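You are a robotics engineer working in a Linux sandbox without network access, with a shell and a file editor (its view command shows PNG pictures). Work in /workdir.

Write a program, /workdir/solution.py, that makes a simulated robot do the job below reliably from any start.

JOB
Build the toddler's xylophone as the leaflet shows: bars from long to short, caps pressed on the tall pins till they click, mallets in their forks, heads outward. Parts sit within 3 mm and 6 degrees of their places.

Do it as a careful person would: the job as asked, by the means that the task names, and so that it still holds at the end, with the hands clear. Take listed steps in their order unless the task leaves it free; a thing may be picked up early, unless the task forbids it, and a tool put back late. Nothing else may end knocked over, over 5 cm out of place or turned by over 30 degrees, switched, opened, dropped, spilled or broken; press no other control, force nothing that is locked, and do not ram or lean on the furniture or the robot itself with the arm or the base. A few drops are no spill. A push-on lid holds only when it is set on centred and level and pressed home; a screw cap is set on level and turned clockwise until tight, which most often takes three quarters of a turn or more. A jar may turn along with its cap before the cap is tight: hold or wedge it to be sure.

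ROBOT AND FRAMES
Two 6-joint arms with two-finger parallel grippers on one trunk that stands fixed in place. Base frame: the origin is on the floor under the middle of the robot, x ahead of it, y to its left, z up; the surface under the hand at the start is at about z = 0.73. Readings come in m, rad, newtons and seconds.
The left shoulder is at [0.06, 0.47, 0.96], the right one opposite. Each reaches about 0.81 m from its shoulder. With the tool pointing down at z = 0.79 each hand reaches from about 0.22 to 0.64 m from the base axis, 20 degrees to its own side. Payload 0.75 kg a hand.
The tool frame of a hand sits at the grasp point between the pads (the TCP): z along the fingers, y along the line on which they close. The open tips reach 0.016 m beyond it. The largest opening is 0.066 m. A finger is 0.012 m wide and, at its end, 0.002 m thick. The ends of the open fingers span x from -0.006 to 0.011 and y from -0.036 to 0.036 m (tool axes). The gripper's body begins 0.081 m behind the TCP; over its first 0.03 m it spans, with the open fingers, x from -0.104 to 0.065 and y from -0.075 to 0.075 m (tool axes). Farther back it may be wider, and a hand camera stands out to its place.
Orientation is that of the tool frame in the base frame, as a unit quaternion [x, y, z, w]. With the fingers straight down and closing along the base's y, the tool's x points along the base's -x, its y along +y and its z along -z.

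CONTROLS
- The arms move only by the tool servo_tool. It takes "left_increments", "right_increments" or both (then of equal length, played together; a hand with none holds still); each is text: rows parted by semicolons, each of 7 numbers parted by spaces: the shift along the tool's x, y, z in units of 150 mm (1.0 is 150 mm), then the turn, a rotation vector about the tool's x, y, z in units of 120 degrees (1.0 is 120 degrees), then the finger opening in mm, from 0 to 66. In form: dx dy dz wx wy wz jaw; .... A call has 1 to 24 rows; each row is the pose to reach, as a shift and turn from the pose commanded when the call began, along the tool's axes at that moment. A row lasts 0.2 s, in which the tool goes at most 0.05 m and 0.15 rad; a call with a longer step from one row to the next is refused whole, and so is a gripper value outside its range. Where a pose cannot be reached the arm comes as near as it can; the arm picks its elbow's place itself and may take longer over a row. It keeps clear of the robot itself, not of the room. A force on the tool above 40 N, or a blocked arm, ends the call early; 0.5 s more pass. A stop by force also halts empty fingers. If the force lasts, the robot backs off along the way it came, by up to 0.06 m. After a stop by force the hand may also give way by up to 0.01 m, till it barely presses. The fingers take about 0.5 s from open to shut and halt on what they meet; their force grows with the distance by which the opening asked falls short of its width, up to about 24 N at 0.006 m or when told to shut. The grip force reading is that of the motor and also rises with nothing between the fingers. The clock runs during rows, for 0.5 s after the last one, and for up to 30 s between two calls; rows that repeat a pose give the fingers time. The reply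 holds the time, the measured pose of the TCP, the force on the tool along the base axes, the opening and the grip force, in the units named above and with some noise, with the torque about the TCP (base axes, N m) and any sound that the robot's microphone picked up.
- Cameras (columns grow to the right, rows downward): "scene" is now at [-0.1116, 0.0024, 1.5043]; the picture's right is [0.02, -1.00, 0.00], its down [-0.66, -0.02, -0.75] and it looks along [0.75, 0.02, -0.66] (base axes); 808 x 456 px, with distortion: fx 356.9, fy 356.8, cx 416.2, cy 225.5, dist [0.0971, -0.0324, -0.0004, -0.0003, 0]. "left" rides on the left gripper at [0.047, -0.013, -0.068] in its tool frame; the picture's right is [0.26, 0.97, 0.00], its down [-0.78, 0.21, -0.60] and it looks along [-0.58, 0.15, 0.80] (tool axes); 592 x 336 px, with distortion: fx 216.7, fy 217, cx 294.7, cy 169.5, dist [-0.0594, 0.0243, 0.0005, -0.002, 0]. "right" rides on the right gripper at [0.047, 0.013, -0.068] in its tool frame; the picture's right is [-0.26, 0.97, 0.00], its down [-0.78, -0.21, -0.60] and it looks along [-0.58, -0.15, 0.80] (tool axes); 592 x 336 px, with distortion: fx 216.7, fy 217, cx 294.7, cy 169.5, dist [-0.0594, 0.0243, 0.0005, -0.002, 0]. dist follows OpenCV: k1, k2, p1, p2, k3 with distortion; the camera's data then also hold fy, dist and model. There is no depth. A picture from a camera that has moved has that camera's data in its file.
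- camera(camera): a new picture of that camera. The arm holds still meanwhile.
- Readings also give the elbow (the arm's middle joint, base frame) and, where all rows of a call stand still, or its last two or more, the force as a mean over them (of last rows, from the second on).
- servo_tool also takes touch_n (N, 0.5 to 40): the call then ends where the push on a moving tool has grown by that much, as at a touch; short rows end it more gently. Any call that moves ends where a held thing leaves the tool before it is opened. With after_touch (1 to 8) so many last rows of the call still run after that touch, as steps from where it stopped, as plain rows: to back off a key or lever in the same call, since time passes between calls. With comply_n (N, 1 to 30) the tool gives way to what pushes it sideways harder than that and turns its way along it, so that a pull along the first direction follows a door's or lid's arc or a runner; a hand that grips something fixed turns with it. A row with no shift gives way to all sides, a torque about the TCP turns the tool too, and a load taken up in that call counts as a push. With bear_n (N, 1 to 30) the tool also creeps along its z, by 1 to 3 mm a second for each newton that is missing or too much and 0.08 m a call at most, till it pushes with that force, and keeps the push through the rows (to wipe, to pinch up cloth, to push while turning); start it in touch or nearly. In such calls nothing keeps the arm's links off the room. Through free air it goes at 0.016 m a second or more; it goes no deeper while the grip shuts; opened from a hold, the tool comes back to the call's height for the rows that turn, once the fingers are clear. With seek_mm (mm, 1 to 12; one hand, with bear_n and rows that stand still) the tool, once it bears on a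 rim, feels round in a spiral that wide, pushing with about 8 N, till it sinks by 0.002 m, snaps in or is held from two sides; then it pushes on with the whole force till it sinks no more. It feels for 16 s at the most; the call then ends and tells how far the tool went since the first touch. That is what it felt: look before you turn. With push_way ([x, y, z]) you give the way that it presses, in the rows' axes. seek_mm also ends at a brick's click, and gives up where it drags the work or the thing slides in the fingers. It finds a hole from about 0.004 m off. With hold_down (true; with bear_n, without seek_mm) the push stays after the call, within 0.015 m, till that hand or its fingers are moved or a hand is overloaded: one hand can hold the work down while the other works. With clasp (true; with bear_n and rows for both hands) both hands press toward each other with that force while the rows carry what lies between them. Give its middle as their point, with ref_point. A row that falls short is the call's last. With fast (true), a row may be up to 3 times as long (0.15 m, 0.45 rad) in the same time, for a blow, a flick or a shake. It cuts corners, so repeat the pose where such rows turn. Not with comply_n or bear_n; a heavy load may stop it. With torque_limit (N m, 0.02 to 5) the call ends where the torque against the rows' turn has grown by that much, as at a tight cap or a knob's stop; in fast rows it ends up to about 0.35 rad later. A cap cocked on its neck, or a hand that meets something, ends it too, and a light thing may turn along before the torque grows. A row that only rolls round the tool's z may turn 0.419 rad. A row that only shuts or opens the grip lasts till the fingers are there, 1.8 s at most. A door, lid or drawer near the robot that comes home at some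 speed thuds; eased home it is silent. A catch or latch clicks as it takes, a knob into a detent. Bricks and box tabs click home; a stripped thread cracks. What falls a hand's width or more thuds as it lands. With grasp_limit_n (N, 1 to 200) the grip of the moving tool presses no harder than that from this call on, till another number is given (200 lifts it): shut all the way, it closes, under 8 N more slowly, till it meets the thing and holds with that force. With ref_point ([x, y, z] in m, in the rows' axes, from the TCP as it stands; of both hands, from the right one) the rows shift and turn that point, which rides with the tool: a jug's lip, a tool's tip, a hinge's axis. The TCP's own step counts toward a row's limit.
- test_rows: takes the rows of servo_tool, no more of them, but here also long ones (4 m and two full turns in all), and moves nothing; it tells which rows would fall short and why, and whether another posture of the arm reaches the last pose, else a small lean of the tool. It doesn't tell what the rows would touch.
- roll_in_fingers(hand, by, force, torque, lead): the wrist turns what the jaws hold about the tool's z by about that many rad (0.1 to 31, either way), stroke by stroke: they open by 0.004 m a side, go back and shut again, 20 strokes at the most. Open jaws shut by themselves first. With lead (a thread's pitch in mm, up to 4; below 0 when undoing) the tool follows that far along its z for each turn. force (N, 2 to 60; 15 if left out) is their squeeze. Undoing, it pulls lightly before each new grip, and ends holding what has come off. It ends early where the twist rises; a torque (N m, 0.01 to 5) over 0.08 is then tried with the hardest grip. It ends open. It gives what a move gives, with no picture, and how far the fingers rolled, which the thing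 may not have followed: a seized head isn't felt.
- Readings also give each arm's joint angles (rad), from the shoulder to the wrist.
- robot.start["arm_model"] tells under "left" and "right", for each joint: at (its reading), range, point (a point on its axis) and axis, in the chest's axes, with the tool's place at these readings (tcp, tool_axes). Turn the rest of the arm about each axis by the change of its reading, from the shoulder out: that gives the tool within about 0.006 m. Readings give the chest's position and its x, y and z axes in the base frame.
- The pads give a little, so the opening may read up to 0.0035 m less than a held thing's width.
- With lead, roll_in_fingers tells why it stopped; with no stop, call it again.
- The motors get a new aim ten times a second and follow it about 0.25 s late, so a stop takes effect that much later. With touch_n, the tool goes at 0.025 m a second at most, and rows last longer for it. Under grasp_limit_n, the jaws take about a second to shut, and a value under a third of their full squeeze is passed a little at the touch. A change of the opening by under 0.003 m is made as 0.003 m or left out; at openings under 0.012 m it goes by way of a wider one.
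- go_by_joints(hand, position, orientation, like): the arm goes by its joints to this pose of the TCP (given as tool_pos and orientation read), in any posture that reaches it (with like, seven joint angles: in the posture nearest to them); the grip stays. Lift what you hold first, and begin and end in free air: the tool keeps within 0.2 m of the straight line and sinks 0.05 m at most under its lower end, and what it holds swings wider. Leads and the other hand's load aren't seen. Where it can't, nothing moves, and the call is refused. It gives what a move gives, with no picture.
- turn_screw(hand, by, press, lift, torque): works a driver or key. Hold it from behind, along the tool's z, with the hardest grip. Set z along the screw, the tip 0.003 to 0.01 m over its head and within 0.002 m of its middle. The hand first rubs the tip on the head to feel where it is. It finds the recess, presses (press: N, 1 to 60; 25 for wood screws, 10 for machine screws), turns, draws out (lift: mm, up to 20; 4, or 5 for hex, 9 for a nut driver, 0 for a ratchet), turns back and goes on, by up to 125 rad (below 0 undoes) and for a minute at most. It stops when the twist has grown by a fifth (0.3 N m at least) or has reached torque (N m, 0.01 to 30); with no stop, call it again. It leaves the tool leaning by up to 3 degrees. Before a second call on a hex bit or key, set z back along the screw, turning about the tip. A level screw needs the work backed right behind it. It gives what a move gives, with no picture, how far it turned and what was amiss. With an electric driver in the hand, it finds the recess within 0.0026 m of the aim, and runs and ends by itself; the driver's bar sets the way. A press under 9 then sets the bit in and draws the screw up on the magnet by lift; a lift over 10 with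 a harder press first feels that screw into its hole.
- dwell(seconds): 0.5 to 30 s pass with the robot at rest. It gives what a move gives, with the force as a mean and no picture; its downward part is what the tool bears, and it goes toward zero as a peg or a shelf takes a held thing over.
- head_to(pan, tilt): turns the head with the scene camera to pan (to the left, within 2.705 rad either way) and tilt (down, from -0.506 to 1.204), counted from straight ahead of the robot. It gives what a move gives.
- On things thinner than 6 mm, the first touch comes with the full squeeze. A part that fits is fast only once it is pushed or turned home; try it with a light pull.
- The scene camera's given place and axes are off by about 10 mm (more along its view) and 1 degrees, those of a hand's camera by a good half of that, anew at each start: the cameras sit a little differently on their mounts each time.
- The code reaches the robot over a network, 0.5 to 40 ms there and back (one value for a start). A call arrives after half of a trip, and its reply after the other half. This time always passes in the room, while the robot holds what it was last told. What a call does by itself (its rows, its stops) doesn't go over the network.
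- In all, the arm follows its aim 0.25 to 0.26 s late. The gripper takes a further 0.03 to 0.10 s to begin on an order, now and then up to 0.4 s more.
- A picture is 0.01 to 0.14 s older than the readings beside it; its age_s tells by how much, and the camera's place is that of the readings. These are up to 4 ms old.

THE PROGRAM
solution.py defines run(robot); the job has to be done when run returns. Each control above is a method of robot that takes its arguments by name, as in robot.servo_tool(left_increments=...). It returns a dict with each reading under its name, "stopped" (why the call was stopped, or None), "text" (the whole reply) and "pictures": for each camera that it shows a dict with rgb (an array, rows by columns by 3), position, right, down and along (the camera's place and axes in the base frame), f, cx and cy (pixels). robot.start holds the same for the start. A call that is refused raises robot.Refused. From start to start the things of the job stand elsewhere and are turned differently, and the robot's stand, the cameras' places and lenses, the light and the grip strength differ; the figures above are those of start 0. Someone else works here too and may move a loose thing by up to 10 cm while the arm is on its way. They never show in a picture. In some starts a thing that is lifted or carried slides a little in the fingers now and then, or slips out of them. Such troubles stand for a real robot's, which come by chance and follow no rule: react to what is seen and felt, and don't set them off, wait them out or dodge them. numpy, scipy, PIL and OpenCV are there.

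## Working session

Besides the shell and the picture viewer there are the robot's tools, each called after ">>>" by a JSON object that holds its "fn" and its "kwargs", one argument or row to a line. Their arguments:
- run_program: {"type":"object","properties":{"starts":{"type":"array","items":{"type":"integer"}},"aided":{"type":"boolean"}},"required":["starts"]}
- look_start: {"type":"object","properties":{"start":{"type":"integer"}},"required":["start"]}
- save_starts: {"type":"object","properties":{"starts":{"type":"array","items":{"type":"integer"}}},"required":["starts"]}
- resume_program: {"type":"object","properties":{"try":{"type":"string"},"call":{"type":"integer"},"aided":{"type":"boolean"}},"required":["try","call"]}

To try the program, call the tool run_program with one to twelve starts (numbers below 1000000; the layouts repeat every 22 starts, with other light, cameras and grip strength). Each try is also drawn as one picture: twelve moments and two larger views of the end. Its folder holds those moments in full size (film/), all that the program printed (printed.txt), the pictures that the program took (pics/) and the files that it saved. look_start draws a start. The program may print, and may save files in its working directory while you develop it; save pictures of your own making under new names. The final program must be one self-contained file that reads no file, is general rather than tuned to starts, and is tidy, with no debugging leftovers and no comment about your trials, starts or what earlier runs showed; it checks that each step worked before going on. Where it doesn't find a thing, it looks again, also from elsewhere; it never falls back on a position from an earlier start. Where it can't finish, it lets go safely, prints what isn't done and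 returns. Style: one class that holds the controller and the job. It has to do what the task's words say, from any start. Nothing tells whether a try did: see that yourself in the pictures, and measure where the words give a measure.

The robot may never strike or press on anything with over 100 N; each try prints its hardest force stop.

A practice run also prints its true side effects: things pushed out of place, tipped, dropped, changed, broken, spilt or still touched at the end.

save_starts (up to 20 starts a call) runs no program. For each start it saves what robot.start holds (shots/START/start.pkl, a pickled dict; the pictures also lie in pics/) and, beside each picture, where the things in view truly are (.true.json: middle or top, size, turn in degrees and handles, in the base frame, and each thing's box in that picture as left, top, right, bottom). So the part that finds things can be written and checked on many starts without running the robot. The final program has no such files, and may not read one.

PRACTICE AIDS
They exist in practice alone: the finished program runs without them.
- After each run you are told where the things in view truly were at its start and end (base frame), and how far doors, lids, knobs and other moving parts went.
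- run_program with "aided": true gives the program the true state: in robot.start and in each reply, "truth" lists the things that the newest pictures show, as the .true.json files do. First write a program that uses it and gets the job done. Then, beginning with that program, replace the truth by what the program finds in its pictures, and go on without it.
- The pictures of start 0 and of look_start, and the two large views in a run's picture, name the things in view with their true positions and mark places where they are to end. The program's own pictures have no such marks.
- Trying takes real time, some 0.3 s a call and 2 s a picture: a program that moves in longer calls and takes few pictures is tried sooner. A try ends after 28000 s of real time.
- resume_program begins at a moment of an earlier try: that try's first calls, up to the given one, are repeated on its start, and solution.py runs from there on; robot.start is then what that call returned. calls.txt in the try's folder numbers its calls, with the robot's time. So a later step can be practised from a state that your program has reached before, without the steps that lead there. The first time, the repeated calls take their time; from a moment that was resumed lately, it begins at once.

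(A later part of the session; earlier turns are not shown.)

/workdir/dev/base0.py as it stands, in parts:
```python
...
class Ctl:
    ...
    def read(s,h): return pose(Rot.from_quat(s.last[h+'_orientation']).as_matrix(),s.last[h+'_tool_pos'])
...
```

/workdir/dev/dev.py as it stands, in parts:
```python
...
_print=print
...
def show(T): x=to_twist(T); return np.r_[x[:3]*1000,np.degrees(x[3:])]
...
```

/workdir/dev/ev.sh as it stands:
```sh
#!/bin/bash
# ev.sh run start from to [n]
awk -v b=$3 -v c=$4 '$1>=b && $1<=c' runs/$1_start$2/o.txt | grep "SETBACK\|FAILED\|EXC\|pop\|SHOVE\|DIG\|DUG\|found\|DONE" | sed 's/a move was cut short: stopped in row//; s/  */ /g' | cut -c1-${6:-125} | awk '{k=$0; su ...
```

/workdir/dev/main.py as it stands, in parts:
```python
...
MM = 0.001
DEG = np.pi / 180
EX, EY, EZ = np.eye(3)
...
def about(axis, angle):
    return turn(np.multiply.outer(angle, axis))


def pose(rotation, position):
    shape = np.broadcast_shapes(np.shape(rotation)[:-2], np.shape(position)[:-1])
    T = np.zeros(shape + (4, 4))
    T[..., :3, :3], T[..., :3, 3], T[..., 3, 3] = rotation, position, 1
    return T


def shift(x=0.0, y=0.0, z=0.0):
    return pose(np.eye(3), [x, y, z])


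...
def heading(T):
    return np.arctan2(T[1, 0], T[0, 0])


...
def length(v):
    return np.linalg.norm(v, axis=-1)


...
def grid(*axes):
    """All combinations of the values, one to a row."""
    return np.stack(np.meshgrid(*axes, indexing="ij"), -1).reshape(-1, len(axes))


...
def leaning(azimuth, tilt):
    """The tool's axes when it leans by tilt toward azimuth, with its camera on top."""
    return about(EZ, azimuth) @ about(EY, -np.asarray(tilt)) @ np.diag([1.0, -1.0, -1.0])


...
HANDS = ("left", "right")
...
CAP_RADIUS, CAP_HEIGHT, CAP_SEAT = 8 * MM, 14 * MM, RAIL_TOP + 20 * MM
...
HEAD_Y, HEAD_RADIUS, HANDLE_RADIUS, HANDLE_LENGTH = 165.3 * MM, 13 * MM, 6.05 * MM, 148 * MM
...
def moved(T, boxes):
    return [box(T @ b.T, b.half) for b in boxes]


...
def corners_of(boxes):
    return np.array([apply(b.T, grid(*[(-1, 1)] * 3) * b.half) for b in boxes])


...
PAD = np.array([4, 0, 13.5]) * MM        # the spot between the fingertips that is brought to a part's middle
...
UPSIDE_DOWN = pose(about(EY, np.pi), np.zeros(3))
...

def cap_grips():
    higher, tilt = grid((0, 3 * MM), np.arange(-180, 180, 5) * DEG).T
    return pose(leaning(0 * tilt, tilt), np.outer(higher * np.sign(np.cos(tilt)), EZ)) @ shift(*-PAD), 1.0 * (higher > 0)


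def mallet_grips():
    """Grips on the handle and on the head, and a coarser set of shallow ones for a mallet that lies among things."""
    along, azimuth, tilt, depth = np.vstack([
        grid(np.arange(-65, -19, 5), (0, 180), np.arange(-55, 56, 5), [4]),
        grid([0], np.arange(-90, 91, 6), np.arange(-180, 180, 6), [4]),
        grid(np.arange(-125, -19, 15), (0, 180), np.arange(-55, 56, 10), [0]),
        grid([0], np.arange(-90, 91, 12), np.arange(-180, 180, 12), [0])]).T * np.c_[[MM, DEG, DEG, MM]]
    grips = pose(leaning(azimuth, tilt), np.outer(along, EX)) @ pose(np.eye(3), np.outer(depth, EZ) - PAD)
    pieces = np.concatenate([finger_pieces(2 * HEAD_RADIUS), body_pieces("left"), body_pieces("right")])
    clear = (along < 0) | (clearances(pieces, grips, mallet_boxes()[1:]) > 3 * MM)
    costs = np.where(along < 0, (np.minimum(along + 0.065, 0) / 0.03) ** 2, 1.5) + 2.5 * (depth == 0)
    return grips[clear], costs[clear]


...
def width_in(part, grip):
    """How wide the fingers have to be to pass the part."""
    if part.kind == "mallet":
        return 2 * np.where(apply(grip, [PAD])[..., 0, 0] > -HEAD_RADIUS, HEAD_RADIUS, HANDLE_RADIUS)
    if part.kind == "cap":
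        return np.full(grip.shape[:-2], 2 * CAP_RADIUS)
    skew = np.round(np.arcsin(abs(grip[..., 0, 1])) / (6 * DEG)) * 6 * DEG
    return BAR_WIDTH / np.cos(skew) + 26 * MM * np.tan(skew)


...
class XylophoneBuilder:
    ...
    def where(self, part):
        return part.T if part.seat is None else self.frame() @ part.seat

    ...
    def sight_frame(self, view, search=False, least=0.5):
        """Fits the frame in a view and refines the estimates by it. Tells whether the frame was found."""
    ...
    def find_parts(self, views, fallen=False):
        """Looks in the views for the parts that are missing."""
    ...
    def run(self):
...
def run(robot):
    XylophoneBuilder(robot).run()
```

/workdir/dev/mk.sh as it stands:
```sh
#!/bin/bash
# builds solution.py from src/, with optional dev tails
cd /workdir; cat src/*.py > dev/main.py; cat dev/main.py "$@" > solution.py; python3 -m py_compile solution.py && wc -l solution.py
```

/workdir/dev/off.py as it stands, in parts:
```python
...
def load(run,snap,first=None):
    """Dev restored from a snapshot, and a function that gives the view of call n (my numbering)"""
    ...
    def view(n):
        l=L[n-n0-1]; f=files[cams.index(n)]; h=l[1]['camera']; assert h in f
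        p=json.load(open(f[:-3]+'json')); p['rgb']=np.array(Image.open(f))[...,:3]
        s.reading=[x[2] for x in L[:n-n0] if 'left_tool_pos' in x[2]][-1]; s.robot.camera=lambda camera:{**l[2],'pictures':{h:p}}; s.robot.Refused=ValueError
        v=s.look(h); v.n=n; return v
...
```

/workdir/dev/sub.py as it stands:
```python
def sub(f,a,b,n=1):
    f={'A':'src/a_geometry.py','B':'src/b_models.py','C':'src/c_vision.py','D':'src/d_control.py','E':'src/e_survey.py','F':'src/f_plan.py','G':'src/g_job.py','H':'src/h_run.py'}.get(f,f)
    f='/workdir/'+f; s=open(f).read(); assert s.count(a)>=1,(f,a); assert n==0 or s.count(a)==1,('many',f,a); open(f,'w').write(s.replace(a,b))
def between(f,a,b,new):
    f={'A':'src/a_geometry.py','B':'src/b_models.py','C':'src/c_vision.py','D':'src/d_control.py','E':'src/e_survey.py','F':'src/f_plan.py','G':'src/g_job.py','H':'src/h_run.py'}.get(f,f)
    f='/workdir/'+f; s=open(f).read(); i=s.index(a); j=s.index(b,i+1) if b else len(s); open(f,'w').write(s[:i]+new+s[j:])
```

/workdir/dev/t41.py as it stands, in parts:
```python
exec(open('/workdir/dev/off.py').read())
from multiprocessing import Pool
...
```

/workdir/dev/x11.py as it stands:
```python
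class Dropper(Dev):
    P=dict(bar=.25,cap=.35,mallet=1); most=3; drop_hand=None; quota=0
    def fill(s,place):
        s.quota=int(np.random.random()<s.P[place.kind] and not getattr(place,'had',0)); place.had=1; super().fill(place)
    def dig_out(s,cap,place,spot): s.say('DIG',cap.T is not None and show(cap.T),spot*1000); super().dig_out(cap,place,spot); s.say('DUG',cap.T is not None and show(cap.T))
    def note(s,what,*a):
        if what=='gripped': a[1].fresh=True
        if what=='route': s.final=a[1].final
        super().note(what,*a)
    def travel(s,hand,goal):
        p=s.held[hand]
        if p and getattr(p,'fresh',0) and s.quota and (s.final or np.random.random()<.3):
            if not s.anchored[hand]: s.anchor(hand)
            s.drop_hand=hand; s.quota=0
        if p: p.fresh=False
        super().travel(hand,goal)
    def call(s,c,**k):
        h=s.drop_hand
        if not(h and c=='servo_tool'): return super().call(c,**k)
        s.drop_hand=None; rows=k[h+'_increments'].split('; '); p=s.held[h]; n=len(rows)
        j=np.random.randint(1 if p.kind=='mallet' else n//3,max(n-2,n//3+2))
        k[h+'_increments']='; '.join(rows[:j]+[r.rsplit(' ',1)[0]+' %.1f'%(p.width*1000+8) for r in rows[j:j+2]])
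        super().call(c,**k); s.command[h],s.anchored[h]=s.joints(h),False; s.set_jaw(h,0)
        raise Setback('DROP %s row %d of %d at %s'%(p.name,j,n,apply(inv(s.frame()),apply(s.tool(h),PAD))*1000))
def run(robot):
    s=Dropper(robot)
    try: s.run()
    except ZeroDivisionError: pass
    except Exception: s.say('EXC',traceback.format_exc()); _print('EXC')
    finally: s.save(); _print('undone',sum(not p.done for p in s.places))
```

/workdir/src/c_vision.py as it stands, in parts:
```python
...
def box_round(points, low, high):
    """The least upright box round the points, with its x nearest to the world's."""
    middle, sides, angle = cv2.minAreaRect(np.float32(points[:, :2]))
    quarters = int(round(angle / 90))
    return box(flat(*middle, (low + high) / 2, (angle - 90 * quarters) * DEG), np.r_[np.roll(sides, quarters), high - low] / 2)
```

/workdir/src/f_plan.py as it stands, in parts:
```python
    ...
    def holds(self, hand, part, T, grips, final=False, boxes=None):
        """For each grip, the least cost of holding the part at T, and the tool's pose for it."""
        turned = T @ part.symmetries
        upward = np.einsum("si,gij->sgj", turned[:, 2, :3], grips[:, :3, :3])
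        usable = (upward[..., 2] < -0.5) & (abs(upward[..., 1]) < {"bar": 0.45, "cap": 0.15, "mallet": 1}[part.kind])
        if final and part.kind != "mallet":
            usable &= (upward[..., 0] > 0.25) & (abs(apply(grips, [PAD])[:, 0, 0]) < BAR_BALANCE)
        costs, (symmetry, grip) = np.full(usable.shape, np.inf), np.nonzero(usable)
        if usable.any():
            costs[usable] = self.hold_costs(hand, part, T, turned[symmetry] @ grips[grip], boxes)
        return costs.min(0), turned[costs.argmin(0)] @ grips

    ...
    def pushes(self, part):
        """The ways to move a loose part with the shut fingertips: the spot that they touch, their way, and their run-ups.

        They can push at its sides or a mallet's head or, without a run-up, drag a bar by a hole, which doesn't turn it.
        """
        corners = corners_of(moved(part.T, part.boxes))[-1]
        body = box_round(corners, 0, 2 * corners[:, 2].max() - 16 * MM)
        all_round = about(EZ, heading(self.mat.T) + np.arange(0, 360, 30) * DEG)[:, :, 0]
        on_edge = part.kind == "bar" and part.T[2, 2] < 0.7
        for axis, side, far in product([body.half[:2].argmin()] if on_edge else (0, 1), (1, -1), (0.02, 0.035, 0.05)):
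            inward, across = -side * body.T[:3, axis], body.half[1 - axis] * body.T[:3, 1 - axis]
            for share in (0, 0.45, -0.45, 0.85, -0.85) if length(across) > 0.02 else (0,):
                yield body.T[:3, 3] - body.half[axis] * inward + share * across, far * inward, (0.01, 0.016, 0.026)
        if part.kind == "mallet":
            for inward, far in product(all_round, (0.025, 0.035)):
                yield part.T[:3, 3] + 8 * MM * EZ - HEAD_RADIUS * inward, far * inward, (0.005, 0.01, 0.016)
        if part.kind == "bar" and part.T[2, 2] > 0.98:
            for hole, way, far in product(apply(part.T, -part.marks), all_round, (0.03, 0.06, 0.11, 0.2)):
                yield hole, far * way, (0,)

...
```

```bash
cd /workdir; cat > /tmp/e6.py <<'EOF'
import sys; sys.path.insert(0,'/workdir/dev')
from sub import *
between('B','def cap_grips():','def mallet_grips','''def cap_grips():
    """Grips across the cap, and by its two ends for one that lies against something."""
    higher, tilt = grid((0, 3 * MM), np.arange(-180, 180, 5) * DEG).T
    across = pose(leaning(0 * tilt, tilt), np.outer(higher * np.sign(np.cos(tilt)), EZ))
    by_ends = pose(about(EZ, np.arange(0, 15, 5) * DEG) @ about(EX, 90 * DEG), np.zeros(3))
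    return np.concatenate([across, by_ends, UPSIDE_DOWN @ by_ends]) @ shift(*-PAD), np.r_[1.0 * (higher > 0), [2.5] * 6]


''')
sub('B','''        return np.full(grip.shape[:-2], 2 * CAP_RADIUS)
''','''        return np.where(abs(grip[..., 2, 1]) > 0.7, CAP_HEIGHT, 2 * CAP_RADIUS)
''')
between('F','        corners = corners_of(moved(part.T, part.boxes))[-1]\n','        if part.kind == "bar" and part.T[2, 2] > 0.98','''        corners = corners_of(moved(part.T, part.boxes))[-1]
        body = box_round(corners, 0, 2 * corners[:, 2].max() - 16 * MM)
        all_round = about(EZ, heading(self.mat.T) + np.arange(0, 360, 30) * DEG)[:, :, 0]
        sides = [] if part.kind == "cap" else [body.half[:2].argmin()] if part.kind == "bar" and part.T[2, 2] < 0.7 else (0, 1)
        for axis, side, far in product(sides, (1, -1), (0.02, 0.035, 0.05)):
            inward, across = -side * body.T[:3, axis], body.half[1 - axis] * body.T[:3, 1 - axis]
            for share in (0, 0.45, -0.45, 0.85, -0.85) if length(across) > 0.02 else (0,):
                yield body.T[:3, 3] - body.half[axis] * inward + share * across, far * inward, (0.01, 0.016, 0.026)
        if part.kind != "bar":
            radius = HEAD_RADIUS if part.kind == "mallet" else CAP_RADIUS
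            for inward, far in product(all_round, (0.02, 0.035)):
                yield part.T[:3, 3] + (radius - 5 * MM) * EZ - radius * inward, far * inward, (0.005, 0.01, 0.016, 0.026)
''')
sub('F',"They can push at its sides or a mallet's head or, without a run-up, drag a bar by a hole, which doesn't turn it.","They can push at a long side or a round end or, without a run-up, drag a bar by a hole, which doesn't turn it.")
EOF
python3 /tmp/e6.py; dev/mk.sh dev/dev.py dev/x9.py; python3 dev/t41.py 100 | awk '/push None/{n++} /push [0-9]/{p++} END{print n,p; print}'; sed -i 's/"cap": 0.15/"cap": 0.4/' src/f_plan.py;  dev/mk.sh dev/dev.py dev/x9.py; python3 dev/t41.py 100 | awk '/push None/{n++;print} /push [0-9]/{p++} END{print n,p; print}'
```

```text
2149 solution.py
6 20
[ 3 32 43 14  8]
2149 solution.py
[ 88.2 -72.7  22.2] up 0: None None None None push None
[ 87.7 -26.   22.2] up 0: None None None None push None
[  81.  -138.9   21.2] up 1: None None None push None
[88.7 -1.8 21.2] up 1: None None None None None push None
[ 82.7 -93.9  21.2] up 1: None None None None push None
[86.7 -0.5 21.2] up 1: None None None None None push None
6 18
[ 3 32 45 13  7]
```

```bash
cd /workdir; sed -i 's/"cap": 0.4/"cap": 0.15/' src/f_plan.py;  dev/mk.sh dev/dev.py dev/x9.py; V=2 python3 dev/t45.py c65:977,981,985,993,997,1004 | cut -c1-120 | head -40; dev/ev.sh 025 65 960 1240 14 160
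```

```text
2149 solution.py
c65 977 guess [768.7 -88.   -2.    0.    0.    0. ] -> None
       [715.4 -52.   45.9 -52.4  88.   63.4] 0.50 28 m 0.41 gap 9.8 False
       [717.3 -53.   42.  -60.4  69.3  57.7] 0.48 28 m 0.39 gap 5.8 False
c65 1004 guess [316.7 207.8  -2.    0.    0.    0. ] -> None
       [309.8 206.3   3.  -39.4 104.2  61.9] 0.05 3 m 0.01 gap 1.2 False
       [ 320.3  210.6    3.3   88.9   35.1 -133.1] 0.05 3 m 0.01 gap 2.0 False
c65 1004 guess [304.4 289.3  -2.    0.    0.    0. ] -> None
       [297.6 283.2  -0.5  21.4 100.8 -27.1] 0.02 1 m 0.00 gap -0.7 False
       [ 297.8  278.4    3.    80.    60.2 -109.1] 0.02 1 m 0.00 gap 2.2 False
c65 1004 guess [321.8 284.3  -2.    0.    0.    0. ] -> None
       [321.8 284.3  -2.    0.    0.    0. ] 0.00 0 m 0.00 gap 0.0 False
       [321.8 284.3  -2.    0.    0.    0. ] 0.00 0 m 0.00 gap 0.0 False
972 1657 SETBACK DROP cap row 18 of 24 at [-28.6 118.5 103. ]
991 1687 found cap [476.3 44.3 21.2 -0. 180. -0. ] 0.88 38
991 1687 DIG [476.3 44.3 21.2 -0. 180. -0. ] [481.1 87.2 103. ]
993 1690 SETBACK the cap isn't as it was
1034 1754 SETBACK the cap can't be found
1051 1778 found cap [ 476.9 44. 21.2 0. -180. 0. ] 0.93 39
1053 1782 SETBACK the cap isn't as it was
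1064 1794 found cap [476.9 43.4 21.2 -0. 180. -0. ] 0.86 31
1067 1800 SETBACK the cap isn't as it was
1110 1870 SETBACK the cap can't be found
1127 1892 found cap [476.9 44. 21.2 -0. 180. -0.1] 0.95 40
1129 1895 SETBACK the cap isn't as it was
1172 1970 SETBACK the cap can't be found
1189 1994 found cap [ 476.9 43.7 21.2 0. -180. 0.1] 0.97 34
```

View /workdir/v/a.png

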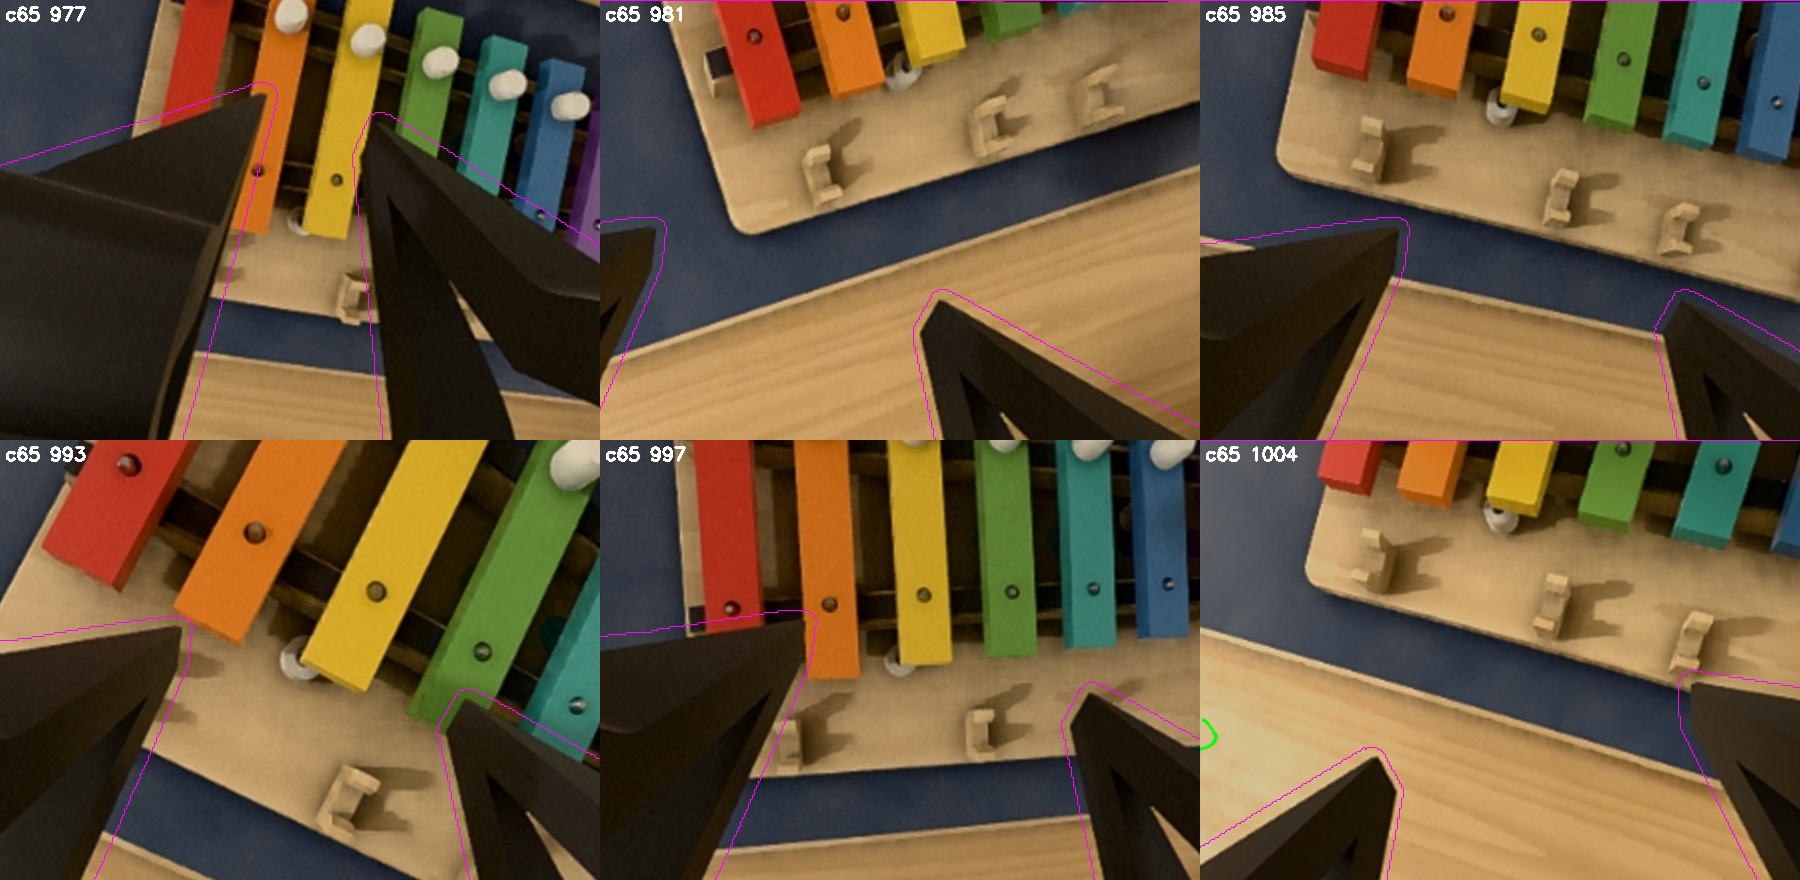

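```bash
cd /workdir; cat > dev/t46.py <<'EOF'
exec(open('/workdir/dev/off.py').read())
from multiprocessing import Pool
def job(run):
    snap=min(glob.glob(run+'/s/fill*'),key=lambda f:int(f.split('_')[-1][:-4])); s,view=load(run,snap); s.note=lambda*a:None
    old=[(p.name,p.T) for p in s.parts]; V=[]
    for n in s.cams[:16]:
        for h in HANDS: s.correction[h]=np.eye(4)
        v=view(n); s.sight_frame(v,least=.7); V.append(v)
    for p in s.parts: p.T=None
    t=time.time(); s.find_parts(V); t=time.time()-t; out=[]
    for p in s.parts:
        if p.T is None: out.append(p.name+' MISSING'); continue
        d,T=min(((length((T-p.T)[:3,3]),T) for n,T in old if n==p.name and T is not None),key=lambda x:x[0],default=(9,None))
        ax=2 if p.kind=='cap' else 0
        a=np.degrees(np.arccos(min(1,(abs if p.kind=='bar' else float)(T[:3,ax]@p.T[:3,ax])))) if T is not None else 0
        if d>.004 or a>4 or (p.kind=='bar' and p.T[2,2]<.95): out.append('%s off %.0f mm %.0f deg %s'%(p.name,d*1000,a,show(p.T)))
    return run[5:],'%.0fs'%t,out
if __name__=='__main__':
    with Pool(2) as P:
        for r in P.imap(job,sorted(sum([glob.glob('runs/%s*'%a) for a in sys.argv[1:]],[]))): _print(*r,flush=True)
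EOF
time python3 dev/t46.py 023 024 025
```

```text
023_start22 11s ['cap off 4 mm 0 deg [ 369.2 -296.1   -2.    -0.     0.     0. ]']
023_start25 11s []
023_start28 10s ['cap off 4 mm 0 deg [ 625.1 -524.7   -2.    -0.   180.     0. ]']
023_start30 10s []
023_start31 8s []
023_start32 11s ['green bar off 2 mm 0 deg [ 372.7 -246.3    3.1  -17.6  -15.    96.5]']
023_start35 10s []
023_start36 10s []
023_start37 10s []
023_start38 8s []
023_start39 10s []
023_start40 11s []
024_start31 9s []
024_start32 12s ['green bar off 1 mm 0 deg [ 373.  -246.1    3.5  -17.9  -15.    96.6]']
024_start36 10s ['cap off 11 mm 90 deg [ 369.8 -256.8    8.  -125.     4.8  125. ]']
024_start37 10s []
024_start38 8s ['yellow bar off 4 mm 0 deg [600.7 464.5   6.3  -0.3   0.  103.5]']
024_start40 10s []
024_start41 10s []
024_start45 9s []
024_start46 10s []
024_start48 9s []
024_start50 8s []
024_start54 11s ['cap off 3 mm 39 deg [375.1 149.6  -1.  -24.8  87.5  24.8]']
025_start55 9s []
025_start56 11s []
025_start57 12s []
025_start59 12s []
025_start60 9s []
025_start61 11s []
025_start62 10s []
025_start63 9s []
025_start64 9s []
025_start65 11s ['orange bar off 1 mm 0 deg [716.8 315.3   3.4  17.7  15.5  96.6]']
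025_start66 10s []
025_start68 9s []
real	3m23.449s
user	6m17.065s
sys	0m16.724s
```

```bash
cd /workdir; python3 - <<'EOF'
import sys; sys.path.insert(0,'/workdir/dev')
from sub import *
sub('dev/x11.py',"P=dict(bar=.25,cap=.35,mallet=1); most=3","P=dict(bar=.3,cap=.2,mallet=.8); most=1")
sub('dev/x11.py',"j=np.random.randint(1 if p.kind=='mallet' else n//3,max(n-2,n//3+2))","j=np.random.randint(1,max(n-2,2))")
sub('dev/x11.py',"    s=Dropper(robot)\n","    np.random.seed(int(robot.start['pictures']['scene']['rgb'].sum())%2**31); s=Dropper(robot)\n")
EOF
dev/mk.sh dev/dev.py dev/x11.py
```

```text
2173 solution.py
```

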